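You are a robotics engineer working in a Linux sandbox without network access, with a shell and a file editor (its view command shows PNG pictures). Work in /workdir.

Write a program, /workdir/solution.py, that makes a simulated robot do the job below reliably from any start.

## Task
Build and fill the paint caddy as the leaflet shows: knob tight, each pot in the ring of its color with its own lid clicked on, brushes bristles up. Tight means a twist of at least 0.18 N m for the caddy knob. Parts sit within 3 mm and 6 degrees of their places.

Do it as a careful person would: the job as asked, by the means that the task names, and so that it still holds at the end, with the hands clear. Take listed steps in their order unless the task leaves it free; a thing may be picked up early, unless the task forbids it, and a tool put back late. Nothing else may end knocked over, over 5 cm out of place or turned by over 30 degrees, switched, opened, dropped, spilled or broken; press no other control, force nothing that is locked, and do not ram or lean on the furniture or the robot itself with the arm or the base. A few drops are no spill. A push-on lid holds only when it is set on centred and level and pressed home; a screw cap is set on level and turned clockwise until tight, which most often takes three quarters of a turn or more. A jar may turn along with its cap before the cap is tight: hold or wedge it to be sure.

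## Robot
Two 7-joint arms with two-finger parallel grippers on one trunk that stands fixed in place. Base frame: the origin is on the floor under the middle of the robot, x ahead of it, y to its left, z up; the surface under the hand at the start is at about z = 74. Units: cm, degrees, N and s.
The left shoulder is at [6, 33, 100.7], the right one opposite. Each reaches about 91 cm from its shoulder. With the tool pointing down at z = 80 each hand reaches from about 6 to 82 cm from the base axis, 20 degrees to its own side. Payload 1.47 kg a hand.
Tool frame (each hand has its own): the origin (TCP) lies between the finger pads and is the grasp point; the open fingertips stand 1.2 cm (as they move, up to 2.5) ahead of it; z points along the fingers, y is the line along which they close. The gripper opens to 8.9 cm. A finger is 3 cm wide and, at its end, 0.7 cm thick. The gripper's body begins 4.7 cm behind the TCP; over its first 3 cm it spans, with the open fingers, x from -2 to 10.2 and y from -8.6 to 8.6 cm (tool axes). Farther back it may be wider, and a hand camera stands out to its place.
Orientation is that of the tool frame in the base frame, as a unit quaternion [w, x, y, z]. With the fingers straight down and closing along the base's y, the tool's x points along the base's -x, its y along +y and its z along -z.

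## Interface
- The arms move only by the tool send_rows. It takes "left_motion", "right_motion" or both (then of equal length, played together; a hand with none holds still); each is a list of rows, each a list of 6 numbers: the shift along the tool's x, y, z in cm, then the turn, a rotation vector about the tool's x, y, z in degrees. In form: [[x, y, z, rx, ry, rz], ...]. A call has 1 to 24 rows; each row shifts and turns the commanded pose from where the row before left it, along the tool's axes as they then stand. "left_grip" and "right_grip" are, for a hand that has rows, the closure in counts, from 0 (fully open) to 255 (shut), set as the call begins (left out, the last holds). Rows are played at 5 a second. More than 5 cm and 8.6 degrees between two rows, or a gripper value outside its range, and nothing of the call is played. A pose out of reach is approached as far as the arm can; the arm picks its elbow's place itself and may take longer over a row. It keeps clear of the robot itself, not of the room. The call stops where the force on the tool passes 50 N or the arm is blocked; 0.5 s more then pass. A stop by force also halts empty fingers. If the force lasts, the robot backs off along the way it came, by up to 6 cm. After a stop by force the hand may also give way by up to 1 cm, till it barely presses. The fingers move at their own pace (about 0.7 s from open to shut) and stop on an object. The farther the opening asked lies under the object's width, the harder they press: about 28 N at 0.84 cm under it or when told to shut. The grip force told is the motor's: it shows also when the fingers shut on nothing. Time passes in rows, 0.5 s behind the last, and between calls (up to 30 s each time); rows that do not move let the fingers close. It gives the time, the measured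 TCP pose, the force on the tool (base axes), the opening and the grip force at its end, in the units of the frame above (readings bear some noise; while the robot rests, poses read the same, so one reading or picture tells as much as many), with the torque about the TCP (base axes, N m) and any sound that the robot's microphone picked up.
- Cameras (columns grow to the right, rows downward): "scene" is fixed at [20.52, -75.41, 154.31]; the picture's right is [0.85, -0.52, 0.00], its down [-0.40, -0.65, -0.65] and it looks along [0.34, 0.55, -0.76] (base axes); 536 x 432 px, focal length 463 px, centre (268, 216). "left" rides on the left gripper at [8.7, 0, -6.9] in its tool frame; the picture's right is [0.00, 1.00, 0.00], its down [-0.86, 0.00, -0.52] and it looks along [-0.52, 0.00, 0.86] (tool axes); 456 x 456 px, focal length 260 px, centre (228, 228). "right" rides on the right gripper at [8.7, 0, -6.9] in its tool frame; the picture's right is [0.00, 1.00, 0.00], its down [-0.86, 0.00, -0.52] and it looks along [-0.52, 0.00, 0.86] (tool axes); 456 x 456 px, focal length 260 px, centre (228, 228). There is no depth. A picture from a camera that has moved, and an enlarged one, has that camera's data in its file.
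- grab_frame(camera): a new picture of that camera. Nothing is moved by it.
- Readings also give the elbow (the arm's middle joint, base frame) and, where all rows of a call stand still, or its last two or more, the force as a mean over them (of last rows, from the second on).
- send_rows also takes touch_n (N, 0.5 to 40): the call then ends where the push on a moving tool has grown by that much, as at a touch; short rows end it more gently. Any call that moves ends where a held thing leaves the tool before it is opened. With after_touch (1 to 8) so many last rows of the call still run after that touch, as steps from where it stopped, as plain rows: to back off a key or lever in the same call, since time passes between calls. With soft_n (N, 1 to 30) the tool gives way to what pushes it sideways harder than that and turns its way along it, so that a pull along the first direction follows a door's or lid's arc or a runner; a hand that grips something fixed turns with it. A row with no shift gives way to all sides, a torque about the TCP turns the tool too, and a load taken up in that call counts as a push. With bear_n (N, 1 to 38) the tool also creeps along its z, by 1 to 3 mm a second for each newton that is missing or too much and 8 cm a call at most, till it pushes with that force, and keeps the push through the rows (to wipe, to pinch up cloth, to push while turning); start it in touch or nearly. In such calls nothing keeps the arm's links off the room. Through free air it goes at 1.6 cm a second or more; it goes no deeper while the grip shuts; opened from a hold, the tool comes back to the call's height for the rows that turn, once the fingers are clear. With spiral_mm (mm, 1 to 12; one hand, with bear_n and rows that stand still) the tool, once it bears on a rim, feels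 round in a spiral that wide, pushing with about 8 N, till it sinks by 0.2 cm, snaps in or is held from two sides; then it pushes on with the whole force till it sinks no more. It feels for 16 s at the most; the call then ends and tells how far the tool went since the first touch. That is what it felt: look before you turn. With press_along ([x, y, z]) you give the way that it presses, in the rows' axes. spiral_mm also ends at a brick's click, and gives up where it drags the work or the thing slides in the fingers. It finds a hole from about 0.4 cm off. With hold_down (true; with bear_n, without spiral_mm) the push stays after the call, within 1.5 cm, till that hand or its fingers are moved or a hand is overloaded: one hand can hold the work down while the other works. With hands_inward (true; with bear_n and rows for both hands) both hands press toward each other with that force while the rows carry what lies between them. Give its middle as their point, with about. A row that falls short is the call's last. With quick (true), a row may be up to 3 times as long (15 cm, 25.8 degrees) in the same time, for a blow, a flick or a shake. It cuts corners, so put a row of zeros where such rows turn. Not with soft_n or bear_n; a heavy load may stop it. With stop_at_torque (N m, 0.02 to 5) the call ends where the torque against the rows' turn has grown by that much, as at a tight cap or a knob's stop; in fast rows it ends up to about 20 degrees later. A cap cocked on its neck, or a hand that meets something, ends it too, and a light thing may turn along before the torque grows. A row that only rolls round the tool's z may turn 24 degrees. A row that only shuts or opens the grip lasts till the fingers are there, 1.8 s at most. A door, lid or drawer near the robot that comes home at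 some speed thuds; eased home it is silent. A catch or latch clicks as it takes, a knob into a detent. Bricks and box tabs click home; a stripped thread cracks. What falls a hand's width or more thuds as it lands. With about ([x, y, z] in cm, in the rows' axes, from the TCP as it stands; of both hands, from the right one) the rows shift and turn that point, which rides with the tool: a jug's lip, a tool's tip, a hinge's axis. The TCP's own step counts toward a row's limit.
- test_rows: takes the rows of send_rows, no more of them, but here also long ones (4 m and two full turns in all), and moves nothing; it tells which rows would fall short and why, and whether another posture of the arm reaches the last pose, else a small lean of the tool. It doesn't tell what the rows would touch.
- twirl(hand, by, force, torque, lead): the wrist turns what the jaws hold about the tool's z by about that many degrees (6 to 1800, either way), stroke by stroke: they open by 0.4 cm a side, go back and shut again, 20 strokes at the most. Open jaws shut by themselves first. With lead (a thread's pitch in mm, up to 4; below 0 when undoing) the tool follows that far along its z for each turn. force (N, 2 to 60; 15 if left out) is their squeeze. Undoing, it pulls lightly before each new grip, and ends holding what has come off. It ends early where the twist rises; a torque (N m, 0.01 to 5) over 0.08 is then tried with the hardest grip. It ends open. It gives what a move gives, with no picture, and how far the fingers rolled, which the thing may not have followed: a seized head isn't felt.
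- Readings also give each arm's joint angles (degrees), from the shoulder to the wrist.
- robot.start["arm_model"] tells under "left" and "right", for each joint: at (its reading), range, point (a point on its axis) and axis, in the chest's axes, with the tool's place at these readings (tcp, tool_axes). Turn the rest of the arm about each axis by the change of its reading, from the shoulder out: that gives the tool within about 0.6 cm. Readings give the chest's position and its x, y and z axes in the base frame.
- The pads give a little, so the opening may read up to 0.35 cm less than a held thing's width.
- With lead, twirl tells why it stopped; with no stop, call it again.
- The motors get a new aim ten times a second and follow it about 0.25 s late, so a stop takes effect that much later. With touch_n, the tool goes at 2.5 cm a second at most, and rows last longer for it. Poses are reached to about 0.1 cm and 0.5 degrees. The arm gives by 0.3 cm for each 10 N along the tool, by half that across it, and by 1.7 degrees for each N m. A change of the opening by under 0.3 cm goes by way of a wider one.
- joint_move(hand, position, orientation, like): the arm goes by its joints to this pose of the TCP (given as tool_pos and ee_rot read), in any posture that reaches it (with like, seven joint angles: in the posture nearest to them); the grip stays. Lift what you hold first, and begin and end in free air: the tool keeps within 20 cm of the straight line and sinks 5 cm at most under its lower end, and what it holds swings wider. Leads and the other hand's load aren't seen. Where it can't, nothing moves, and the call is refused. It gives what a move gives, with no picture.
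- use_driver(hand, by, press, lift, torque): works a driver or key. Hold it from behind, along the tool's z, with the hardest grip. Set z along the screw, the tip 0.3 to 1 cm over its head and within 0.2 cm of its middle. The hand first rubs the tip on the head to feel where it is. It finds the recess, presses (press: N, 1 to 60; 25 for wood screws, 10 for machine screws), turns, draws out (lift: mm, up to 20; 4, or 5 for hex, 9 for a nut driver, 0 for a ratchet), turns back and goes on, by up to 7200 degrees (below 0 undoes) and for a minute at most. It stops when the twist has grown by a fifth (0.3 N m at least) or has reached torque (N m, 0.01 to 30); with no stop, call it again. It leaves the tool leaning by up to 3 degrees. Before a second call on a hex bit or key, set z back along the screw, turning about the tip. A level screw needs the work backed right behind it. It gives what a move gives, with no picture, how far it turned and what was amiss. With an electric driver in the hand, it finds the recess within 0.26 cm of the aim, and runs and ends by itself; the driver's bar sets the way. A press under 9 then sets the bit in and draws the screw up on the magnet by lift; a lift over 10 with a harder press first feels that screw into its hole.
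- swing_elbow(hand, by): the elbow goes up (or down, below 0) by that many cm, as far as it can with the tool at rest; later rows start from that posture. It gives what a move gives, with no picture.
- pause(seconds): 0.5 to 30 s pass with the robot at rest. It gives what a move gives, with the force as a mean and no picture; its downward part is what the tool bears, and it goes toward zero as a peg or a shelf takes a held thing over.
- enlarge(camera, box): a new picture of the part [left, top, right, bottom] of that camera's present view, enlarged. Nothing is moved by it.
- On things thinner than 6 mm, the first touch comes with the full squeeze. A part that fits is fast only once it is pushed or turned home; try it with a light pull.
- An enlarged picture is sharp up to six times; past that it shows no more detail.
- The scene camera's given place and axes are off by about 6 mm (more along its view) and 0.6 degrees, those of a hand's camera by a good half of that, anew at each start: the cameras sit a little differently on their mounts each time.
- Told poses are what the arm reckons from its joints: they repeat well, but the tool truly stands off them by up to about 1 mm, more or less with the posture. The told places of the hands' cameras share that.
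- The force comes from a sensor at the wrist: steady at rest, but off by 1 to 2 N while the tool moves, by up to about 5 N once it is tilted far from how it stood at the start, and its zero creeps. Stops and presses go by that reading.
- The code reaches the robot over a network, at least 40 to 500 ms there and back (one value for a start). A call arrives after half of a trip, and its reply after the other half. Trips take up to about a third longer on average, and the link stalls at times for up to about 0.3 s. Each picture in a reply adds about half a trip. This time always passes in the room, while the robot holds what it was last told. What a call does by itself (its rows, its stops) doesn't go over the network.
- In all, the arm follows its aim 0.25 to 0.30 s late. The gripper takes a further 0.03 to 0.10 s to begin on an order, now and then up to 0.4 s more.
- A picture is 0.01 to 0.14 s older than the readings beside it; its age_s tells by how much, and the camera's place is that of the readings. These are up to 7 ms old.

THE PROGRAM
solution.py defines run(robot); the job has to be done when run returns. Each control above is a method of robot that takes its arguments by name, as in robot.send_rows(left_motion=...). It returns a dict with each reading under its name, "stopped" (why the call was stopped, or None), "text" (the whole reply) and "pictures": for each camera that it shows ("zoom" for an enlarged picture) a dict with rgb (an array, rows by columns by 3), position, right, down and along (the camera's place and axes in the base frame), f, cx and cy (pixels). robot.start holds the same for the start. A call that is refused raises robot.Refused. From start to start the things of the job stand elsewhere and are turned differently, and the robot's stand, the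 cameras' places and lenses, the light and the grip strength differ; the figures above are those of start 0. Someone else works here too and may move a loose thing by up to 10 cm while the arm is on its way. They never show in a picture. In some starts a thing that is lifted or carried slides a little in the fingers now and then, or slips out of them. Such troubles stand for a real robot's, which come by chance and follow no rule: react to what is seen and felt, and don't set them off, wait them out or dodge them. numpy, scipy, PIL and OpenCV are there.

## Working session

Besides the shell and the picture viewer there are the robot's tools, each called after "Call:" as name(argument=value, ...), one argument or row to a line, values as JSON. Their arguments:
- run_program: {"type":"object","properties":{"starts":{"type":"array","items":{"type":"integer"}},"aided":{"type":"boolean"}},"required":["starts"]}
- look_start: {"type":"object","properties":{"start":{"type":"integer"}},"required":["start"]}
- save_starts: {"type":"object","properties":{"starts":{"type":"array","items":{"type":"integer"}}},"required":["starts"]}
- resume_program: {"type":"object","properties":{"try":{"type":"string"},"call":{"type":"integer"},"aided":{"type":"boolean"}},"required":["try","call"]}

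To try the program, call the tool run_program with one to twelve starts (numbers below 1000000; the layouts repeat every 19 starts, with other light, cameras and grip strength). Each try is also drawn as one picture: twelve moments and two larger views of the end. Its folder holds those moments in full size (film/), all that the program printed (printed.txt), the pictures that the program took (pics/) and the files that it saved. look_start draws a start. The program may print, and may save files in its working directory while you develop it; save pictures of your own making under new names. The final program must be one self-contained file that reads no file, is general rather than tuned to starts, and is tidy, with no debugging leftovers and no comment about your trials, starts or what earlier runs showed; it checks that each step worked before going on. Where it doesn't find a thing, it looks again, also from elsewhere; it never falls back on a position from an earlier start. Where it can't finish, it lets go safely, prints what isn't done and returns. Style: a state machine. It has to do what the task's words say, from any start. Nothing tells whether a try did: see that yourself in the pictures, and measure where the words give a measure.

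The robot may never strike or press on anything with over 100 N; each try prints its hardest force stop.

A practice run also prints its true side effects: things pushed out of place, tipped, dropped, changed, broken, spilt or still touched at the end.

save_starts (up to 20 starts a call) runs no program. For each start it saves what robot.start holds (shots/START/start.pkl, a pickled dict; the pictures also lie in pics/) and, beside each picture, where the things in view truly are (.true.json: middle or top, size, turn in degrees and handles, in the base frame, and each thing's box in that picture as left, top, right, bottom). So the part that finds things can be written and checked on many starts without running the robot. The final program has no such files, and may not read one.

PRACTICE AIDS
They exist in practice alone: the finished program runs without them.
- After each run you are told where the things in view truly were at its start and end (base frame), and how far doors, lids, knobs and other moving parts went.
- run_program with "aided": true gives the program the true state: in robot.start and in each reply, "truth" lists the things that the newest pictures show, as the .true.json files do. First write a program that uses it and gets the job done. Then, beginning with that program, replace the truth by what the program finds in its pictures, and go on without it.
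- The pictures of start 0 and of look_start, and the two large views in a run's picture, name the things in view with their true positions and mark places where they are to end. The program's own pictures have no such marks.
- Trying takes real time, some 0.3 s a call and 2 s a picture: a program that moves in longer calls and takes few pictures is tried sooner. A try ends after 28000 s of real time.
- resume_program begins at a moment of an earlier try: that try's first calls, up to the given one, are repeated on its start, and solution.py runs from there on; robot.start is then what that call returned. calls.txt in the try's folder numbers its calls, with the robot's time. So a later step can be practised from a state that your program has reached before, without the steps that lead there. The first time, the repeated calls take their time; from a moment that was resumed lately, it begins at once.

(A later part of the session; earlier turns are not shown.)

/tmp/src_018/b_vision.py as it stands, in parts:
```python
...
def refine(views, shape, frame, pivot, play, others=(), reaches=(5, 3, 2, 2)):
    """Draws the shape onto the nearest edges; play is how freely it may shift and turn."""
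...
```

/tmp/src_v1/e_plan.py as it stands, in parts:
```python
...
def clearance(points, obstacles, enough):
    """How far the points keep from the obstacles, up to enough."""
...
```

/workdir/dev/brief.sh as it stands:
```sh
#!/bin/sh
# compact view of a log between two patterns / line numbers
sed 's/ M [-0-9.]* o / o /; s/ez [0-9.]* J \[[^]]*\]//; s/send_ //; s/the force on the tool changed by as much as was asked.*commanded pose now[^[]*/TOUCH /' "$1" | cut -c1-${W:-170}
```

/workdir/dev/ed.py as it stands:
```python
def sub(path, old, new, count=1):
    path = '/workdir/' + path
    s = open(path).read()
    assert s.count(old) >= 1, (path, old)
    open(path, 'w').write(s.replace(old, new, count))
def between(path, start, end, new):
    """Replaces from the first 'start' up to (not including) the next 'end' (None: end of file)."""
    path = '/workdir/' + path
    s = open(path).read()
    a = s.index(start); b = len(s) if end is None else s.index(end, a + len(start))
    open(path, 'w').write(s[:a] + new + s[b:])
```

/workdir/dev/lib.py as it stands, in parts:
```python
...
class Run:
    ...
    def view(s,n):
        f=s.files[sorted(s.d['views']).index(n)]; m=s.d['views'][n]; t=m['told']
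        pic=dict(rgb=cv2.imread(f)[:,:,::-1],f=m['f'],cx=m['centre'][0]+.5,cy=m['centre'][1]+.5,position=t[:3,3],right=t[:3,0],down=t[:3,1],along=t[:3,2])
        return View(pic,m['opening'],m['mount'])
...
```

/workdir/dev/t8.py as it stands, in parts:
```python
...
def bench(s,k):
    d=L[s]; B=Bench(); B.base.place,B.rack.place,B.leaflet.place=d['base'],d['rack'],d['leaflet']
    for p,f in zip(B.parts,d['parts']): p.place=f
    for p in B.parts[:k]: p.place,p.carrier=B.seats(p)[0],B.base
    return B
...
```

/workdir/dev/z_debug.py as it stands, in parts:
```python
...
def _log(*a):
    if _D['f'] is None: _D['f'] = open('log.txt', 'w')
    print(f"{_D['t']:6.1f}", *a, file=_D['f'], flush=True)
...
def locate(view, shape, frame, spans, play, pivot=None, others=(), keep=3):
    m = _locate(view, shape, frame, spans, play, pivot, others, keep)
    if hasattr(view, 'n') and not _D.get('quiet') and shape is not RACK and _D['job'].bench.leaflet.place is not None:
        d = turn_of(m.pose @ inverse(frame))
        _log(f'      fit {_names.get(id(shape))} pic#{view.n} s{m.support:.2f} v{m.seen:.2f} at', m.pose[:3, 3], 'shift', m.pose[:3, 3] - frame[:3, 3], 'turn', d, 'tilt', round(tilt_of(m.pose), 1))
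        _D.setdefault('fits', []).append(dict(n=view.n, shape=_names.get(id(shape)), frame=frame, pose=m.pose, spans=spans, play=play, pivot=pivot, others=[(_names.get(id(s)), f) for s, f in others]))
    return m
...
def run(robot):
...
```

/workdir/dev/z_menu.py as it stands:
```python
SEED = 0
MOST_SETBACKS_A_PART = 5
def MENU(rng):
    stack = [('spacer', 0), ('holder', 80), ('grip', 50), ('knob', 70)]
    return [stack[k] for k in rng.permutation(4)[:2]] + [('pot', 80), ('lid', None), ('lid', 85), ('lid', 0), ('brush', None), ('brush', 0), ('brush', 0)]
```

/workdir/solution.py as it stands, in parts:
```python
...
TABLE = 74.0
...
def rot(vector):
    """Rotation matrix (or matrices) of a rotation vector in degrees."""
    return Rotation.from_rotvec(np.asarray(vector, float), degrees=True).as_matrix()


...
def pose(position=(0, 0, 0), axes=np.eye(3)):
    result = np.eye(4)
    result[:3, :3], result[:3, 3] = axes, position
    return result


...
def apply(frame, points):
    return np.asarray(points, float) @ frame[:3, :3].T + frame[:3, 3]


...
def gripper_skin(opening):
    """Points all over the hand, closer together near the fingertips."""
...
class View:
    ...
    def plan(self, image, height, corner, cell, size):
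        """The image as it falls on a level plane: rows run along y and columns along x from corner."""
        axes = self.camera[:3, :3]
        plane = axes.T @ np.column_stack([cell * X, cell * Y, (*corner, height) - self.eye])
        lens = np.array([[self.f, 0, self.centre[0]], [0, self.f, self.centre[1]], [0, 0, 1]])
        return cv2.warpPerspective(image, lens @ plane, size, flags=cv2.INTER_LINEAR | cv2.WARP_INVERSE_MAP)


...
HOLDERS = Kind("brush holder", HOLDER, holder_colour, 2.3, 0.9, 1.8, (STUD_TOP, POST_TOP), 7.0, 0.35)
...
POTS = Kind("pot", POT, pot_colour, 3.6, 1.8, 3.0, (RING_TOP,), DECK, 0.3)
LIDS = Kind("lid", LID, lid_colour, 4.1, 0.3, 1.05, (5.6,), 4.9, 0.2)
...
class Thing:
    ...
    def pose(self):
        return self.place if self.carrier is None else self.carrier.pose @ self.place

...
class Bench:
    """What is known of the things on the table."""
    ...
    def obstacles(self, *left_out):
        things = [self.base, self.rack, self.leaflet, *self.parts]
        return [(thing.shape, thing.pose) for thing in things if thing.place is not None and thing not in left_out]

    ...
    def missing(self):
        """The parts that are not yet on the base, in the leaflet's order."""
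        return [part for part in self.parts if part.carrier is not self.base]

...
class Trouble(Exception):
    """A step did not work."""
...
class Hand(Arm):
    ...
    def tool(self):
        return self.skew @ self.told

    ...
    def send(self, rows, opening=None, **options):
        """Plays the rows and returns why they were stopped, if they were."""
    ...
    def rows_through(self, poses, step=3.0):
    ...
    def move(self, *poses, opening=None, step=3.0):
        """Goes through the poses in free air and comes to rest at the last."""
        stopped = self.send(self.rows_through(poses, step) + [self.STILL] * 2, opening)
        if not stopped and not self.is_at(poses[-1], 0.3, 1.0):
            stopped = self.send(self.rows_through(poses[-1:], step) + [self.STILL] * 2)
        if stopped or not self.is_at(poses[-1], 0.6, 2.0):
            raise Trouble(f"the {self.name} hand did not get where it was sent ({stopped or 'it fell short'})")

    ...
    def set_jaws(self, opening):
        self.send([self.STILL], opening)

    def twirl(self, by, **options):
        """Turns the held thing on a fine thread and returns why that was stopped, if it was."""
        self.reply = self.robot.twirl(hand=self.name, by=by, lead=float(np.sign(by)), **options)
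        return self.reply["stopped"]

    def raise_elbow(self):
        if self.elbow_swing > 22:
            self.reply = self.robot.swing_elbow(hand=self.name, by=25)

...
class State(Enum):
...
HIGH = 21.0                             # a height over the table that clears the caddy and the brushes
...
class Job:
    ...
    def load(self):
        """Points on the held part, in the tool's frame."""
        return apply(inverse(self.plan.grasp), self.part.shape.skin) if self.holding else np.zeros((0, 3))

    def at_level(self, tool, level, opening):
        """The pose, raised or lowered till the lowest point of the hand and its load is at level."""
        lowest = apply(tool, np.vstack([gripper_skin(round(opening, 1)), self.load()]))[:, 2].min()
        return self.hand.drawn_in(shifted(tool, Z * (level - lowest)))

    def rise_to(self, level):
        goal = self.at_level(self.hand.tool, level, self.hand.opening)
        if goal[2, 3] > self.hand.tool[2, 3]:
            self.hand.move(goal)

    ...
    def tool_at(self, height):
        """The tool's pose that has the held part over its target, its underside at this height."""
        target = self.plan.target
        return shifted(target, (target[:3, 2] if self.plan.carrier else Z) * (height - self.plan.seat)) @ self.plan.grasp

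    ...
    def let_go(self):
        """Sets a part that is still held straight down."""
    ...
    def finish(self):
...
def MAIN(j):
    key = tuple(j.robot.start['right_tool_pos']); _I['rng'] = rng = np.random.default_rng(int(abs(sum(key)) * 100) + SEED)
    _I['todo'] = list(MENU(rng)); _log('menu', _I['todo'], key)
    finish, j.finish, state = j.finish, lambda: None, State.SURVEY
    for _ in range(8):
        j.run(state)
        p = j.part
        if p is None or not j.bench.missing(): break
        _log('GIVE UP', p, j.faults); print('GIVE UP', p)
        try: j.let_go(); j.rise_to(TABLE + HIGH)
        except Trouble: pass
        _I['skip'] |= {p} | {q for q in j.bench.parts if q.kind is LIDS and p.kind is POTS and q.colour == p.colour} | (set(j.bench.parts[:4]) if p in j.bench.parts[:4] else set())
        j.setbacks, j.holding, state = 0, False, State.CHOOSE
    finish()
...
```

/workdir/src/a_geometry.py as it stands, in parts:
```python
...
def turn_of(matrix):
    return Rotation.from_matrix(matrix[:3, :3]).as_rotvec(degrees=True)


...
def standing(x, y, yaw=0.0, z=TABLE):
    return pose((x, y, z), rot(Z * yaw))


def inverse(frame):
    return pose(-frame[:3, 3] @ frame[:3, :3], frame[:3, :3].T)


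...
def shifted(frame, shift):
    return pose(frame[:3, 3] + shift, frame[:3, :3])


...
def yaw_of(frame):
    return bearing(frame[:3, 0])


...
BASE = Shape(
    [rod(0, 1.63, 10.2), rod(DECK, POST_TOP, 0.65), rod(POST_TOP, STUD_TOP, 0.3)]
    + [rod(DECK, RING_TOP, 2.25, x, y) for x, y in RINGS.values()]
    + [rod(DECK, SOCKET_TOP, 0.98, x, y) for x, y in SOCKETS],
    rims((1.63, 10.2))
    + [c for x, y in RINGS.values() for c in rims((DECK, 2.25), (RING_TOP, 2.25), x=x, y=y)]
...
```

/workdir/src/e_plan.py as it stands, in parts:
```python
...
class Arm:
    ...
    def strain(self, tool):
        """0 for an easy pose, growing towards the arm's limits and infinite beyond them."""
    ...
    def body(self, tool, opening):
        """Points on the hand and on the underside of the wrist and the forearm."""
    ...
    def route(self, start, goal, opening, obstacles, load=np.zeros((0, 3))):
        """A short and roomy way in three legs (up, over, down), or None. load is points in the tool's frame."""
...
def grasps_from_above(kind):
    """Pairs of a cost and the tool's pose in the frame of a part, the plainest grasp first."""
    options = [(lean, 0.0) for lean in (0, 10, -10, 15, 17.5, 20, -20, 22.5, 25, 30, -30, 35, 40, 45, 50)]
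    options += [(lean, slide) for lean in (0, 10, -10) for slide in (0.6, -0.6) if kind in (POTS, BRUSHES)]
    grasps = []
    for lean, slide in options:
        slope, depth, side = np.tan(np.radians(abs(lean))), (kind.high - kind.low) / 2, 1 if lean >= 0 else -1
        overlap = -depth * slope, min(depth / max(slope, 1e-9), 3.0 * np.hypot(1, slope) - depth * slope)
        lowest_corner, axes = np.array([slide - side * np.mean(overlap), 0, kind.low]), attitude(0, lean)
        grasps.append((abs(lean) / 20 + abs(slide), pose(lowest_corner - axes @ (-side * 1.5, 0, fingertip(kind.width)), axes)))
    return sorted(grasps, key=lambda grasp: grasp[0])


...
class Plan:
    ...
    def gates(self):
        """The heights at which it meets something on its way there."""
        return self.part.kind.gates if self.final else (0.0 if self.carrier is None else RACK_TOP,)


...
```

```bash
cd /workdir; python3 - <<'E'
exec(open('/workdir/dev/ed.py').read())
sub('src/e_plan.py','(0, 10, -10, 15, 17.5, 20, -20, 22.5, 25, 30, -30, 35, 40, 45, 50)','(0, 10, -10, 15, 17.5, 20, -20, 22.5, 25, 30, -30, 35, 40, -40, 45, 50)')
E
cat > dev/z_inject.py <<'E'

# ---- development tail: drops on purpose
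_I = {'skip': set(), 'todo': None, 'rng': None}
_missing = Bench.missing
Bench.missing = lambda self: [p for p in _missing(self) if p not in _I['skip']]
_carry = Job.carry
def _drop(self, tilt, lo=0.0, hi=0.6):
    hand, rng = self.hand, _I['rng']
    goal = self.tool_at(self.plan.gates[0] + 2.5)
    hand.raise_elbow()
    up, over, down = hand.route(hand.tool, goal, hand.opening, self.bench.obstacles(), self.load())
    over = over + down
    k = min(int(rng.uniform(lo, hi) * len(over)), len(over))
    hand.move(*up, up[-1], *over[:k])
    done = False
    if tilt:
        low = apply(hand.tool, np.vstack([gripper_skin(round(hand.opening, 1)), self.load()]))[:, 2].min()
        for amount in (tilt, 0.85 * tilt, 0.7 * tilt):
            for up_by in (0, 3, 6, 10):
                for axis in (Y, -Y, X, -X):
                    way = [self.at_level(hand.tool @ pose(axes=rot(axis * a)), low + up_by, hand.opening) for a in np.linspace(0, amount, 7)]
                    if not done and all(hand.strain(t) < 6 and hand.body(t, 5)[:, 2].min() > TABLE + 5 and clearance(np.vstack([hand.body(t, 5), apply(t, self.load())]), self.bench.obstacles(), 4) > 3 for t in way[1:]):
                        hand.move(*way); _log('  INJECT tilt', axis * amount, 'at', hand.tool[:3, 3])
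                        hand.set_jaws(self.part.kind.width + 3); hand.send([hand.STILL] * 4)
                        hand.move(*way[::-1]); done = True
    if not done:
        _log('  INJECT moving at', hand.tool[:3, 3])
        hand.send(hand.rows_through(over[k:k + 4] or [hand.tool]) + [hand.STILL] * 2, self.part.kind.width + 0.7)
    hand.set_jaws(0)
    raise Trouble('injected drop')
def _carry2(self):
    p = self.part
    if self.plan.final and getattr(p, 'injected', 0) < _I['each'] and not self.retries and self.plan.start is not None:
        for item in _I['todo']:
            if item[0] in p.kind.name and not (item[0] == 'brush' and p.kind is HOLDERS):
                p.injected = getattr(p, 'injected', 0) + 1; _I['todo'].remove(item)
                p.setbacks, p.attempts, self.setbacks = (), 0, 0
                if item[1] is not None: _drop(self, *item[1:])
                break
    return _carry(self)
Job.carry = _carry2
_tighten = Job.tighten
def _tighten2(self):
    _log('TIGHTEN (short)'); self.hand.twirl(400); self.holding, self.part.fast = False, True
    return State.RELEASE
def MAIN(j):
    key = tuple(j.robot.start['right_tool_pos']); _I['rng'] = rng = np.random.default_rng(int(abs(sum(key)) * 100) + SEED)
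    only, _I['each'], todo = MENU(key, rng); _I['todo'] = list(todo); _log('menu', only, _I['todo'], key)
    _I['skip'] = {p for k, p in enumerate(j.bench.parts) if k not in only}
    if not globals().get('FULL'):
        Job.tighten = _tighten2; Job.inspect = lambda self: State.FINISH
    finish, j.finish, state = j.finish, lambda: None, State.SURVEY
    for _ in range(8):
        j.run(state)
        p = j.part
        if p is None or not j.bench.missing(): break
        _log('GIVE UP', p, j.faults); print('GIVE UP', p)
        try: j.let_go(); j.rise_to(TABLE + HIGH)
        except Trouble: pass
        _I['skip'] |= {p} | {q for q in j.bench.parts if q.kind is LIDS and p.kind is POTS and q.colour == p.colour} | (set(j.bench.parts[:4]) if p in j.bench.parts[:4] else set())
        j.setbacks, j.holding, state = 0, False, State.CHOOSE
    finish()
E
python3 - <<'E'
import pickle
K=[tuple(pickle.load(open(f'/workdir/shots/{s}/start.pkl','rb'))['right_tool_pos']) for s in (0,3,4,5)]
print(K)
open('/workdir/dev/z_menu.py','w').write(f'''SEED = 0
CAP = 1250
MOST_SETBACKS_A_PART = 4
def MENU(key, rng):
    K = {K}
    k = int(np.argmin([np.linalg.norm(np.subtract(key, q)) for q in K]))
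    return [([4, 6, 8, 10, 12, 14], 2, [('lid', 115)] * 6),
            ([0, 1, 2, 3], 3, [('holder', 115), ('holder', 115), ('knob', 115), ('knob', 115), ('knob', 0, 0.7, 1.0)]),
            ([4, 5, 6, 7, 8, 9, 10, 11, 12], 1, [('pot', 120), ('pot', 0, 0.6, 1.0), ('pot', 0, 0.7, 1.0), ('pot', 0, 0.8, 1.0)] + [('lid', 0, 0.7, 1.0)] * 3),
            ([0, 1, 16, 17, 18, 19], 2, [('brush', 0, 0.0, 1.0)] * 8)][k]
''')
E
dev/build.sh dev/z_debug.py dev/z_inject.py dev/z_menu.py; python3 -c "
import solution"
```

```text
[(43.75, -14.87, 99.52), (37.71, -26.84, 108.29), (44.73, -11.87, 103.63), (37.84, -10.11, 109.53)]
2328 solution.py
```

Call:
run_program(
  starts=[0,3,4,5],
  aided=true,
)

```text
start 0: the program ran to its end; ended at 928 s after 483 calls; force stops 0; side effects: none; picture: runs/019_start0/film.png
truly, at the start (base frame, cm): caddy base middle [60.5, -6.3, 81.0], turned -77.0 degrees; red paint pot middle [79.0, 26.1, 75.9], turned 150.0 degrees; orange paint pot middle [42.5, 34.7, 75.9], turned -114.0 degrees; yellow paint pot middle [36.9, -5.7, 75.9], turned -161.0 degrees; green paint pot middle [61.3, 15.1, 75.9], turned 85.0 degrees; blue paint pot middle [47.0, 10.6, 75.9], turned -38.0 degrees; purple paint pot middle [40.4, 24.6, 75.9], turned 172.0 degrees; spacer tube middle [43.2, 1.9, 76.6], turned 76.0 degrees; brush holder middle [69.5, 32.1, 74.9], turned 26.0 degrees; carrying grip middle [49.9, 19.0, 76.0], turned 149.0 degrees; chubby brush middle [67.8, -25.9, 83.1], turned 94.0 degrees; chubby brush middle [68.2, -31.4, 83.1], turned 164.0 degrees; chubby brush middle [68.6, -36.9, 83.1], turned -126.0 degrees; chubby brush middle [69.0, -42.3, 83.1], turned -56.0 degrees; red pot lid middle [56.9, -47.5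, 74.6], turned -115.0 degrees; orange pot lid middle [42.0, -25.3, 74.6], turned -164.0 degrees
truly, at the end (base frame, cm): caddy base middle [60.5, -6.3, 81.0], turned -77.0 degrees; red paint pot middle [79.0, 26.1, 75.9], turned 150.0 degrees; orange paint pot middle [42.5, 34.7, 75.9], turned -114.0 degrees; yellow paint pot middle [36.9, -5.7, 75.9], turned -161.0 degrees; green paint pot middle [61.3, 15.1, 75.9], turned 85.0 degrees; blue paint pot middle [47.0, 10.6, 75.9], turned -38.0 degrees; purple paint pot middle [40.4, 24.6, 75.9], turned 172.0 degrees; spacer tube middle [43.2, 1.9, 76.6], turned 76.0 degrees; brush holder middle [69.5, 32.1, 74.9], turned 26.0 degrees; carrying grip middle [49.9, 19.0, 76.0], turned 149.0 degrees; chubby brush middle [67.8, -25.9, 83.1], turned 94.0 degrees; chubby brush middle [68.2, -31.4, 83.1], turned 164.0 degrees; chubby brush middle [68.6, -36.9, 83.1], turned -126.0 degrees; chubby brush middle [69.0, -42.3, 83.1], turned -56.0 degrees; red pot lid middle [56.9, -47.5, 74.6], turned -115.0 degrees; orange pot lid middle [42.0, -25.3, 74.6], turned -164.0 degrees
Trouble: the left camera does not see the base where it was
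Trouble: the left camera does not see the base where it was
Trouble: the left camera does not see the base where it was
Trouble: the left camera does not see the base where it was
Trouble: the left camera does not see the base where it was
Trouble: the left camera does not see the base where it was
Trouble: the left camera does not see the base where it was
Trouble: the left camera does not see the base where it was
Trouble: the left camera does not see the base where it was
Trouble: the left camera does not see the base where it was
Trouble: the left camera does not see the base where it was
Trouble: the left camera does not see the base where it was
Trouble: the left camera does not see the base where it was
Trouble: the left camera does not see the base where it was
Trouble: the left camera does not see the base where it was
Trouble: the left camera does not see the base where it was
Trouble: the left camera does not see the base where it was
Trouble: the left camera does not see the base where it was
Trouble: the left camera does not see the base where it was
Trouble: the left camera does not see the base where it was
Trouble: the left camera does not see the base where it was
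Trouble: the left camera does not see the base where it was
Trouble: the left camera does not see the base where it was
Trouble: the left camera does not see the base where it was
Trouble: the left camera does not see the base where it was
Trouble: the left camera does not see the base where it was
Trouble: the left camera does not see the base where it was
Trouble: the left camera does not see the base where it was
Trouble: the left camera does not see the base where it was
Trouble: the left camera does not see the base where it was
Trouble: the left camera does not see the base where it was
Not done: the left camera does not see the base where it was; not in place: red pot, yellow pot, blue pot, red lid, yellow lid, blue lid

start 3: the program ran to its end; ended at 1091 s after 418 calls; force stops 0; side effects: cd knob is still touched; picture: runs/019_start3/film.png
truly, at the start (base frame, cm): caddy base middle [61.4, -12.8, 81.0], turned -85.0 degrees; red paint pot middle [42.3, 21.7, 75.9], turned -146.0 degrees; orange paint pot middle [66.3, 13.3, 75.9], turned 86.0 degrees; yellow paint pot middle [70.6, 26.1, 75.9], turned 99.0 degrees; green paint pot middle [48.6, 14.4, 75.9], turned -158.0 degrees; blue paint pot middle [68.2, 1.6, 75.9], turned 179.0 degrees; purple paint pot middle [53.8, 3.4, 75.9], turned 6.0 degrees; spacer tube middle [42.7, -12.4, 76.6], turned 9.0 degrees; brush holder middle [76.5, 11.1, 74.9], turned -156.0 degrees; carrying grip middle [80.9, 19.1, 76.0], turned -57.0 degrees; chubby brush middle [71.8, -38.7, 83.1], turned 84.0 degrees; chubby brush middle [71.2, -44.2, 83.1], turned 154.0 degrees; chubby brush middle [70.7, -49.7, 83.1], turned -136.0 degrees; chubby brush middle [70.1, -55.1, 83.1], turned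 -66.0 degrees; red pot lid middle [62.8, -40.6, 74.6], turned -151.0 degrees; orange pot lid middle [39.6, -51.7, 74.6], turned -154.0 degrees
truly, at the end (base frame, cm): caddy base middle [61.4, -12.8, 81.0], turned -85.0 degrees; red paint pot middle [42.3, 21.7, 75.9], turned -146.0 degrees; orange paint pot middle [66.3, 13.3, 75.9], turned 86.0 degrees; yellow paint pot middle [70.6, 26.1, 75.9], turned 99.0 degrees; green paint pot middle [48.5, 14.3, 75.9], turned -158.0 degrees; blue paint pot middle [68.2, 1.6, 75.9], turned 179.0 degrees; purple paint pot middle [53.8, 3.4, 75.9], turned 6.0 degrees; spacer tube middle [61.5, -12.8, 78.4], turned 12.0 degrees; brush holder middle [61.4, -12.8, 81.9], turned -85.0 degrees; carrying grip middle [61.5, -12.8, 84.8], turned -89.0 degrees; red pot lid middle [62.8, -40.6, 74.6], turned -151.0 degrees; orange pot lid middle [39.6, -51.7, 74.6], turned -154.0 degrees; yellow pot lid middle [53.4, -53.3, 74.6], turned 119.0 degrees; green pot lid middle [54.3, -38.9, 74.6], turned 161.0 degrees; blue pot lid middle [41.2, -25.7, 74.6], turned -99.0 degrees; purple pot lid middle [58.5, -30.2, 74.6], turned 15.0 degrees
Trouble: injected drop
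Trouble: injected drop
Trouble: injected drop
Trouble: the gold knob is not seen in its place
Traceback (most recent call last):
  File "solution.py", line 2251, in run
    if 'MAIN' in globals(): MAIN(j)
                            ~~~~^^^
  File "solution.py", line 2310, in MAIN
    j.run(state)
    ~~~~~^^^^^^^
  File "solution.py", line 1641, in run
    state = getattr(self, state.name.lower())()
  File "solution.py", line 2294, in _carry2
    if item[1] is not None: _drop(self, *item[1:])
                            ~~~~~^^^^^^^^^^^^^^^^^
  File "solution.py", line 2267, in _drop
    up, over, down = hand.route(hand.tool, goal, hand.opening, self.bench.obstacles(), self.load())
    ^^^^^^^^^^^^^^
TypeError: cannot unpack non-iterable NoneType object

start 4: the program ran to its end; ended at 1253 s after 509 calls; force stops 0; side effects: none; picture: runs/019_start4/film.png
truly, at the start (base frame, cm): caddy base middle [57.0, 3.0, 81.0], turned -90.0 degrees; red paint pot middle [54.2, 19.9, 75.9], turned 28.0 degrees; orange paint pot middle [51.2, 41.2, 75.9], turned -146.0 degrees; yellow paint pot middle [63.1, 33.9, 75.9], turned 179.0 degrees; green paint pot middle [33.1, 33.0, 75.9], turned 127.0 degrees; blue paint pot middle [42.0, 24.5, 75.9], turned -92.0 degrees; purple paint pot middle [61.4, 26.8, 75.9], turned -89.0 degrees; spacer tube middle [67.2, 44.1, 76.6], turned -176.0 degrees; brush holder middle [83.7, 30.4, 74.9], turned -141.0 degrees; carrying grip middle [42.3, 11.4, 76.0], turned -141.0 degrees; chubby brush middle [64.7, -16.2, 83.1], turned 94.0 degrees; chubby brush middle [65.1, -21.7, 83.1], turned 164.0 degrees; chubby brush middle [65.6, -27.2, 83.1], turned -126.0 degrees; chubby brush middle [66.0, -32.6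, 83.1], turned -56.0 degrees; red pot lid middle [72.4, -0.5, 74.6], turned -24.0 degrees; orange pot lid middle [74.7, -30.9, 74.6], turned 48.0 degrees
truly, at the end (base frame, cm): caddy base middle [57.0, 3.0, 81.0], turned -90.0 degrees; red paint pot middle [49.7, 3.0, 77.7], turned 21.0 degrees; orange paint pot middle [53.4, -3.4, 77.7], turned 163.0 degrees; yellow paint pot middle [60.7, -3.3, 77.7], turned 112.0 degrees; green paint pot middle [64.3, 3.0, 77.7], turned 9.0 degrees; blue paint pot middle [60.7, 9.3, 77.7], turned -56.0 degrees; purple paint pot middle [53.4, 9.3, 77.7], turned -90.0 degrees; spacer tube middle [67.2, 44.1, 76.6], turned -176.0 degrees; brush holder middle [83.7, 30.4, 74.9], turned -141.0 degrees; carrying grip middle [42.3, 11.4, 76.0], turned -141.0 degrees; chubby brush middle [64.7, -16.2, 83.1], turned 94.0 degrees; chubby brush middle [65.1, -21.7, 83.1], turned 164.0 degrees; chubby brush middle [65.6, -27.2, 83.1], turned -126.0 degrees; chubby brush middle [66.0, -32.6, 83.1], turned -56.0 degrees; red pot lid middle [75.5, 0.9, 74.6], turned -20.0 degrees; orange pot lid middle [74.7, -30.9, 74.6], turned 48.0 degrees
Trouble: injected drop
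Trouble: injected drop
Trouble: injected drop
Trouble: injected drop
IN(j)
                            ~~~~^^^
  File "solution.py", line 2310, in MAIN
    j.run(state)
    ~~~~~^^^^^^^
  File "solution.py", line 1641, in run
    state = getattr(self, state.name.lower())()
  File "solution.py", line 2169, in g
    out = f(self)
  File "solution.py", line 1913, in grasp
    if not self.sight(hand.look(part.bounds(1.5)), 0.8):
                      ~~~~~~~~~^^^^^^^^^^^^^^^^^^
  File "solution.py", line 2227, in _look2
    v = _look(self, points, box); v.n = _D['pic']
  File "solution.py", line 1580, in look
    picture = self.robot.enlarge(camera=self.name, box=box)["pictures"]["zoom"]
              ~~~~~~~~~~~~~~~~~~^^^^^^^^^^^^^^^^^^^^^^^^^^^
  File "solution.py", line 2147, in call
    if _D['t'] > globals().get('CAP', 3200): raise RuntimeError('time cap')
                                             ^^^^^^^^^^^^^^^^^^^^^^^^^^^^^^
RuntimeError: time cap

start 5: the program ran to its end; ended at 1250 s after 495 calls; force stops 0; side effects: cd brush2 is still touched; picture: runs/019_start5/film.png
truly, at the start (base frame, cm): caddy base middle [62.2, 0.8, 81.0], turned 5.0 degrees; red paint pot middle [61.8, 20.8, 75.9], turned -101.0 degrees; orange paint pot middle [38.4, 12.4, 75.9], turned -64.0 degrees; yellow paint pot middle [68.0, 16.2, 75.9], turned 14.0 degrees; green paint pot middle [53.6, 16.4, 75.9], turned 175.0 degrees; blue paint pot middle [29.8, 16.7, 75.9], turned -178.0 degrees; purple paint pot middle [61.7, 27.1, 75.9], turned 123.0 degrees; spacer tube middle [76.9, 34.4, 76.6], turned -90.0 degrees; brush holder middle [58.1, 43.3, 74.9], turned -80.0 degrees; carrying grip middle [45.4, 5.7, 76.0], turned -118.0 degrees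; chubby brush middle [65.2, -18.1, 83.1], turned 92.0 degrees; chubby brush middle [65.5, -23.6, 83.1], turned 162.0 degrees; chubby brush middle [65.7, -29.1, 83.1], turned -128.0 degrees; chubby brush middle [65.9, -34.6, 83.1], turned -58.0 degrees; red pot lid middle [53.2, -15.3, 74.6], turned 92.0 degrees; orange pot lid middle [54.6, -22.3, 74.6], turned -169.0 degrees
truly, at the end (base frame, cm): caddy base middle [62.2, 0.8, 81.0], turned 5.0 degrees; red paint pot middle [61.8, 20.9, 75.9], turned -101.0 degrees; orange paint pot middle [38.4, 12.4, 75.9], turned -64.0 degrees; yellow paint pot middle [68.0, 16.2, 75.9], turned 14.0 degrees; green paint pot middle [53.6, 16.3, 75.9], turned 173.0 degrees; blue paint pot middle [29.8, 16.7, 75.9], turned -178.0 degrees; purple paint pot middle [61.7, 27.1, 75.9], turned 123.0 degrees; spacer tube middle [62.3, 0.7, 78.4], turned -145.0 degrees; brush holder middle [62.2, 0.7, 81.9], turned -86.0 degrees; carrying grip middle [45.4, 5.7, 76.0], turned -118.0 degrees; chubby brush middle [64.2, 3.2, 84.3], turned -120.0 degrees; chubby brush middle [64.6, -1.3, 84.3], turned 44.0 degrees; chubby brush middle [60.0, 2.9, 92.7], turned -141.0 degrees; chubby brush middle [65.9, -34.6, 83.1], turned -58.0 degrees; red pot lid middle [53.2, -15.3, 74.6], turned 92.0 degrees; orange pot lid middle [54.6, -22.3, 74.6], turned -169.0 degrees
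Trouble: the right camera does not see the base where it was
Trouble: injected drop
Trouble: injected drop
Trouble: the left hand did not get where it was sent (stopped in row 5 (left hand): the held thing left the tool; the commanded pose is now the measured one)
Trouble: injected drop
Trouble: injected drop
Trouble: injected drop
Trouble: injected drop
 ~~~~~~~~~~~~~~~~~^^
  File "solution.py", line 2233, in _hold2
    g = self.plan.grasp; _D['quiet'] = True; r = _hold(self, first); _D['quiet'] = False; a, b = inverse(g), inverse(self.plan.grasp)
                                                 ~~~~~^^^^^^^^^^^^^
  File "solution.py", line 1774, in measure_hold
    view = self.hand.look(Thing(shape, self.hand.tool @ inverse(self.plan.grasp)).bounds(0.7))
  File "solution.py", line 2227, in _look2
    v = _look(self, points, box); v.n = _D['pic']
  File "solution.py", line 1580, in look
    picture = self.robot.enlarge(camera=self.name, box=box)["pictures"]["zoom"]
              ~~~~~~~~~~~~~~~~~~^^^^^^^^^^^^^^^^^^^^^^^^^^^
  File "solution.py", line 2147, in call
    if _D['t'] > globals().get('CAP', 3200): raise RuntimeError('time cap')
                                             ^^^^^^^^^^^^^^^^^^^^^^^^^^^^^^
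RuntimeError: time cap
```

```bash
cd /workdir; grep -n "CALIBRATE" runs/019_start0/log.txt | head -3; W=190 dev/brief.sh runs/019_start0/log.txt | sed -n 20,62p; echo; grep -n "fit BASE\|mount\|TROUBLE" runs/019_start5/log.txt | head -20 | cut -c1-170
```

```text
15:  35.9 CALIBRATE 
37:  83.4 CALIBRATE 
55: 110.3 CALIBRATE 
  63.4    #36 l 1 {'left_grip': 0} p [58.18, -4.96, 96.5] F [0.1, 0.0, 0.1] o 8.89   
  69.0    #38 l 24 {'left_grip': 0} p [59.87, -6.12, 96.09] F [0.4, -0.2, -0.4] o 8.89   
  69.8    #39 l 1 {'left_grip': 0} p [59.87, -6.12, 96.09] F [0.5, -0.2, 0.0] o 8.89   
  70.9    #40 swing l 0 {'by': 25} p [59.88, -6.13, 96.11] F [0.2, -0.3, 0.1] o 8.89   
  70.9       fit BASE pic#34 s0.79 v1.00 at [60.66 -6.1  74.34] shift [0.69 0.17 0.34] turn [-0.13 -1.34 -0.27] tilt 1.3
  70.9       fit BASE pic#37 s0.82 v1.00 at [60.38 -6.46 74.37] shift [ 0.4  -0.18  0.37] turn [ 0.62  0.32 -0.27] tilt 0.7
  70.9       fit BASE pic#41 s0.70 v1.00 at [61.15 -6.66 74.05] shift [ 1.18 -0.38  0.05] turn [-1.31 -1.   -0.45] tilt 1.6
  70.9       mount cost 108.6 25
  70.9 TROUBLE the left camera does not see the base where it was |  1 | right_tool_pos: [44.1, -45.96, 108.15] | right_ee_rot: [0.002, 0.988, -0.157, 0.001] | right_wrist_force: [0.0, 0.0, 
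  70.9   scene pic 42
  70.9 FIND_BASE 
  72.6    #43 l 3  p [59.88, -6.13, 96.19] F [0.0, -0.1, 0.0] o 8.89   
  73.6    #44 swing l 0 {'by': 25} p [59.88, -6.13, 96.18] F [0.0, -0.2, 0.0] o 8.89   
  79.0    #45 l 24 {'left_grip': 0} p [59.91, -6.18, 96.16] F [0.1, 0.2, 0.2] o 8.89   
  83.4    #46 l 19 {'left_grip': 0} p [59.93, -6.14, 96.15] F [0.3, -0.1, 0.0] o 8.89   
  83.4       fit BASE pic#47 s0.89 v1.00 at [60.41 -6.14 74.87] shift [-0.08 -0.12  0.87] turn [ 0.   -0.17 -0.61] tilt 0.2
  83.4 CHOOSE 
  83.4 CALIBRATE 
  85.7    #48 l 7 {'left_grip': 0} p [60.28, -6.01, 96.07] F [0.3, 0.0, 0.2] o 8.89   
  91.3    #50 l 24 {'left_grip': 0} p [58.62, -4.82, 96.54] F [0.0, -0.1, 0.0] o 8.89   
  92.2    #51 l 1 {'left_grip': 0} p [58.63, -4.82, 96.55] F [-0.2, 0.4, -0.1] o 8.89   
  97.8    #53 l 24 {'left_grip': 0} p [60.31, -5.97, 96.12] F [0.2, -0.2, -0.1] o 8.89   
  98.6    #54 l 1 {'left_grip': 0} p [60.31, -5.97, 96.12] F [0.2, -0.1, 0.0] o 8.89   
  98.6       fit BASE pic#49 s0.71 v1.00 at [60.34 -6.18 74.  ] shift [-0.07 -0.04  0.  ] turn [0.08 0.16 0.09] tilt 0.2
  98.6       fit BASE pic#52 s0.82 v1.00 at [60.5  -6.54 74.42] shift [ 0.09 -0.4   0.42] turn [ 0.02 -1.62  0.07] tilt 1.6
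  98.6       fit BASE pic#55 s0.71 v1.00 at [60.98 -6.73 74.15] shift [ 0.57 -0.59  0.15] turn [-1.07 -0.65  1.13] tilt 1.2
  98.6       mount cost 174.8 25
  98.6 TROUBLE the left camera does not see the base where it was | ce: [0.1, 0.1, 0.3] | right_mean force: [0.28, 0.07, 0.35] | right_moment: [-0.01, 0.02, -0.01] | right_opening: 8.89 | ri
  98.6   scene pic 56
  98.6 FIND_BASE 
 100.3    #57 l 3  p [60.31, -5.97, 96.12] F [0.2, -0.3, 0.1] o 8.89   
 105.9    #58 l 24 {'left_grip': 0} p [60.33, -6.02, 96.05] F [0.5, -0.5, -0.2] o 8.89   
 110.3    #59 l 19 {'left_grip': 0} p [60.35, -6.03, 96.1] F [0.1, -0.2, 0.1] o 8.89   
 110.3       fit BASE pic#60 s0.90 v1.00 at [60.4  -6.13 74.88] shift [-0.78 -0.19  0.88] turn [ 0.04 -0.18 -0.6 ] tilt 0.2
 110.3 CHOOSE 
 110.3 CALIBRATE 
 112.6    #61 l 7 {'left_grip': 0} p [60.26, -5.99, 96.11] F [0.1, -0.5, 0.2] o 8.89   
 118.2    #63 l 24 {'left_grip': 0} p [58.61, -4.86, 96.46] F [0.0, -0.3, -0.2] o 8.89   
 119.0    #64 l 1 {'left_grip': 0} p [58.62, -4.87, 96.46] F [-0.2, -0.2, -0.3] o 8.89   
 124.6    #66 l 24 {'left_grip': 0} p [60.34, -6.03, 96.19] F [-0.2, -0.3, 0.1] o 8.89   
 125.4    #67 l 1 {'left_grip': 0} p [60.34, -6.04, 96.19] F [0.1, -0.1, 0.0] o 8.89   
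 125.4       fit BASE pic#62 s0.70 v1.00 at [60.34 -6.17 73.95] shift [-0.06 -0.05 -0.05] turn [-0.07  0.2   0.08] tilt 0.2
 125.4       fit BASE pic#65 s0.90 v1.00 at [60.43 -6.5  74.69] shift [ 0.03 -0.38  0.69] turn [ 0.61 -0.88  0.01] tilt 1.1

22:  77.2       fit BASE pic#32 s0.92 v1.00 at [61.83  0.63 74.46] shift [-0.41 -0.3   0.46] turn [-0.16 -0.33 -0.1 ] tilt 0.4
23:  77.2       fit BASE pic#35 s0.94 v1.00 at [62.26  0.78 74.51] shift [ 0.02 -0.15  0.51] turn [ 0.32 -0.09  0.03] tilt 0.3
24:  77.2       fit BASE pic#39 s0.94 v1.00 at [62.13  1.14 74.45] shift [-0.11  0.21  0.45] turn [ 0.02  0.32 -0.14] tilt 0.3
25:  77.2       mount cost 2.6 25
26:  77.2       fit BASE pic#40 s0.92 v1.00 at [62.09  0.82 74.04] shift [-0.16 -0.11  0.04] turn [ 0.01  0.   -0.05] tilt 0.0
36: 112.3       fit BASE pic#46 s0.94 v1.00 at [62.79  0.99 74.64] shift [0.7  0.16 0.6 ] turn [-0.28 -0.48  0.27] tilt 0.6
37: 112.3       fit BASE pic#49 s0.95 v1.00 at [62.14  0.29 74.62] shift [ 0.06 -0.53  0.58] turn [-0.01  0.16  0.31] tilt 0.2
38: 112.3       fit BASE pic#52 s0.80 v1.00 at [61.92  0.95 74.06] shift [-0.17  0.12  0.02] turn [-0.51 -0.33  0.16] tilt 0.6
39: 112.3       mount cost 78.1 25
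40: 112.3 TROUBLE the right camera does not see the base where it was | -0.6, -0.1, -0.5] | right_mean force: [-0.49, -0.14, -0.47] | right_moment: [0.0, -0.11, 0.0] | ri
46: 124.9       fit BASE pic#57 s0.93 v1.00 at [62.73  1.02 74.76] shift [-0.01  0.2   0.76] turn [-0.15 -0.14  0.98] tilt 0.2
57: 145.1       fit BASE pic#61 s0.93 v1.00 at [62.77  1.02 74.67] shift [0.04 0.   0.67] turn [-0.32 -0.37  0.01] tilt 0.5
58: 145.1       fit BASE pic#65 s0.94 v1.00 at [62.12  0.24 74.63] shift [-0.61 -0.78  0.63] turn [0.01 0.18 0.07] tilt 0.2
59: 145.1       fit BASE pic#68 s0.94 v1.00 at [61.85  1.01 74.73] shift [-0.88 -0.01  0.73] turn [ 0.36 -0.05  0.08] tilt 0.4
60: 145.1       mount cost 5.6 25
61: 145.1       fit BASE pic#69 s0.93 v1.00 at [62.3   0.84 74.07] shift [-0.43 -0.18  0.07] turn [ 0.01 -0.01  0.11] tilt 0.0
62: 145.1   mounts [array([-0.16,  0.11,  0.51,  0.07,  0.31,  0.08]), array([-0.45, -0.39,  0.47,  0.32,  0.07,  0.01])] parts [('grey spacer', [77.0, 34.6]), ('black br
86: 190.2       fit BASE pic#86 s0.92 v0.88 at [62.1   0.85 74.03] shift [-0.2   0.01  0.03] turn [ 0.01 -0.   -0.34] tilt 0.0
89: 192.7       fit BASE pic#89 s0.92 v0.87 at [62.07  0.83 74.02] shift [-0.04 -0.02  0.02] turn [0.01 0.   0.02] tilt 0.0
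98: 208.1       fit BASE pic#95 s0.91 v0.92 at [62.08  0.83 74.02] shift [0.01 0.   0.02] turn [ 0.01  0.   -0.01] tilt 0.0
```

```bash
cd /workdir; python3 - <<'E'
exec(open('/workdir/dev/ed.py').read())
between('src/c_find.py','def mount_error_from','# ------------------------------------------------------------------- finding a part that fell','''def base_as_seen(view, base):
    """The base's match in the picture of a camera that may sit well off its told place."""
    play = (1, 1, 1, 1, 1, 3)
    matches = [locate(view, BASE, shifted(base, Z * rise), (2, 2, 0, 0, 0, 6), play) for rise in np.arange(-1.5, 2, 0.6)]
    for _ in range(2):
        matches = [refine([view], BASE, match.pose, match.pose, play) for match in matches]
    return max(matches, key=lambda match: match.support)


def mount_error_from(views, base):
    """How far a hand's camera sits off its told place, from its pictures of the base. None if they disagree."""
    matches = [(view, base_as_seen(view, base)) for view in views]
    seen = [(view.told, inverse(view.camera) @ match.pose) for view, match in matches if match.support > 0.55]
    if len(seen) < max(2, len(views)):
        return None

    def misfit(guess):
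        back, error = inverse(standing(*guess[6:])), pose(guess[:3], rot(guess[3:6]))
        rests = [back @ told @ error @ local for told, local in seen]
        return np.concatenate([np.r_[rest[:3, 3] / 0.05, turn_of(rest) / 0.12] for rest in rests]
                              + [guess[:6] / 0.35, [(guess[9] - TABLE) / 0.1]])

    best = least_squares(misfit, np.r_[np.zeros(6), base[:2, 3], yaw_of(base), TABLE])
    return best.x[:6] if best.cost < 60 else None


''')
E
cat > dev/c1.py <<'E'
exec(open('/workdir/dev/lib.py').read())
_l=least_squares
def least_squares(*a):
    r=_l(*a); print('cost %.1f'%r.cost,end=' '); return r
for name in sys.argv[1:]:
    try: r=Run(name)
    except Exception as e: print(name,'skip'); continue
    F=[f for f in r.d['fits'] if f['shape']=='BASE' and tuple(f.get('spans',()))==(2,2,0,0,0,6)]
    for k in range(0,min(len(F),12),3):
        t0=time.time(); print(name,[f['n'] for f in F[k:k+3]],end=' ')
        e=mount_error_from([r.view(f['n']) for f in F[k:k+3]],F[k]['frame']); print(e,'%.0fs'%(time.time()-t0),flush=True)
E
export OMP_NUM_THREADS=1; (python3 dev/c1.py 019_start0 019_start3 019_start4 019_start5 018_start18 018_start25 > /tmp/o1.txt 2>&1 & python3 dev/c1.py 018_start41 018_start45 017_start16 017_start18 017_start30 015_start19 015_start21 015_start27 > /tmp/o2.txt 2>&1; wait); cat /tmp/o1.txt /tmp/o2.txt
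```

```text
019_start0 [34, 37, 41] cost 4.0 [-0.37 -0.17  0.77  0.23  0.11  0.03] 1s
019_start0 [49, 52, 55] cost 4.0 [-0.38 -0.18  0.76  0.23  0.09  0.07] 1s
019_start0 [62, 65, 68] cost 4.0 [-0.4  -0.18  0.76  0.22  0.11  0.03] 1s
019_start0 [74, 77, 80] cost 4.1 [-0.38 -0.18  0.74  0.21  0.11  0.1 ] 1s
019_start3 [32, 35, 39] cost 1.8 [ 0.18 -0.15  0.34  0.35  0.03  0.13] 1s
019_start3 [46, 49, 52] cost 5.0 [0.18 0.04 0.52 0.34 0.1  0.06] 1s
019_start4 [34, 37, 41] cost 8.8 [ 0.03 -0.15 -0.6  -0.2  -0.69  0.  ] 1s
019_start4 [50, 53, 56] cost 1.2 [ 0.01 -0.09  0.03  0.2   0.28 -0.02] 1s
019_start5 [32, 35, 39] cost 2.8 [-0.18  0.11  0.51  0.08  0.35  0.07] 1s
019_start5 [46, 49, 52] cost 4.9 [-0.43 -0.4   0.46  0.27  0.07  0.01] 1s
019_start5 [61, 65, 68] cost 6.5 [-0.45 -0.44  0.48  0.21  0.07 -0.01] 1s
018_start18 [32, 35, 39] cost 7.0 [ 0.52  0.13 -0.17  0.23 -0.19 -0.01] 1s
018_start18 [46, 49, 52] cost 3.1 [ 0.13  0.44  0.27 -0.07  0.11 -0.02] 1s
018_start25 [34, 37, 41] cost 3.0 [-0.12 -0.2   0.45 -0.25  0.06  0.01] 1s
018_start25 [48, 51, 54] cost 1.3 [-0.05  0.24  0.05 -0.08 -0.15  0.03] 1s
018_start41 [33, 36, 40] cost 5.5 [ 0.1  -0.08  0.58  0.3   0.02 -0.03] 1s
018_start41 [47, 50, 53] cost 1.4 [ 0.03 -0.04 -0.12 -0.21 -0.17 -0.14] 1s
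018_start45 [32, 35, 39] cost 3.0 [-0.09 -0.07 -0.38 -0.07 -0.37  0.23] 1s
018_start45 [47, 50, 53] cost 1.3 [-0.21 -0.04  0.26 -0.05 -0.12  0.12] 1s
017_start16 [34, 37, 41] cost 2.5 [-0.4   0.21 -0.44  0.12  0.21  0.01] 1s
017_start16 [48, 51, 54] cost 2.7 [-0.38  0.22 -0.35 -0.24  0.24  0.04] 1s
017_start18 [32, 35, 39] cost 7.3 [ 0.52  0.12 -0.15  0.23 -0.2  -0.01] 1s
017_start18 [46, 49, 52] cost 3.4 [ 0.1   0.45  0.26 -0.07  0.15 -0.07] 1s
017_start30 [34, 37, 41] cost 4.6 [ 0.03 -0.13 -0.7   0.09 -0.04 -0.13] 1s
017_start30 [49, 52, 55] cost 4.2 [-0.13  0.09 -0.62  0.4   0.1  -0.03] 1s
015_start19 [34, 37, 41] cost 3.7 [-0.13 -0.31 -0.46  0.21 -0.    0.3 ] 1s
015_start19 [48, 51, 54] cost 3.0 [-0.07  0.33 -0.13 -0.22 -0.05 -0.22] 1s
015_start21 [34, 37, 41] cost 2.9 [-0.26  0.44  0.22  0.03  0.16  0.14] 1s
015_start21 [48, 51, 54] cost 2.0 [ 0.01 -0.13 -0.33 -0.05  0.26 -0.11] 1s
015_start27 [34, 37, 41] cost 0.7 [ 0.28  0.08  0.07  0.01  0.18 -0.01] 1s
015_start27 [49, 52, 55] cost 1.9 [-0.25  0.22 -0.06 -0.18  0.15 -0.08] 1s
```

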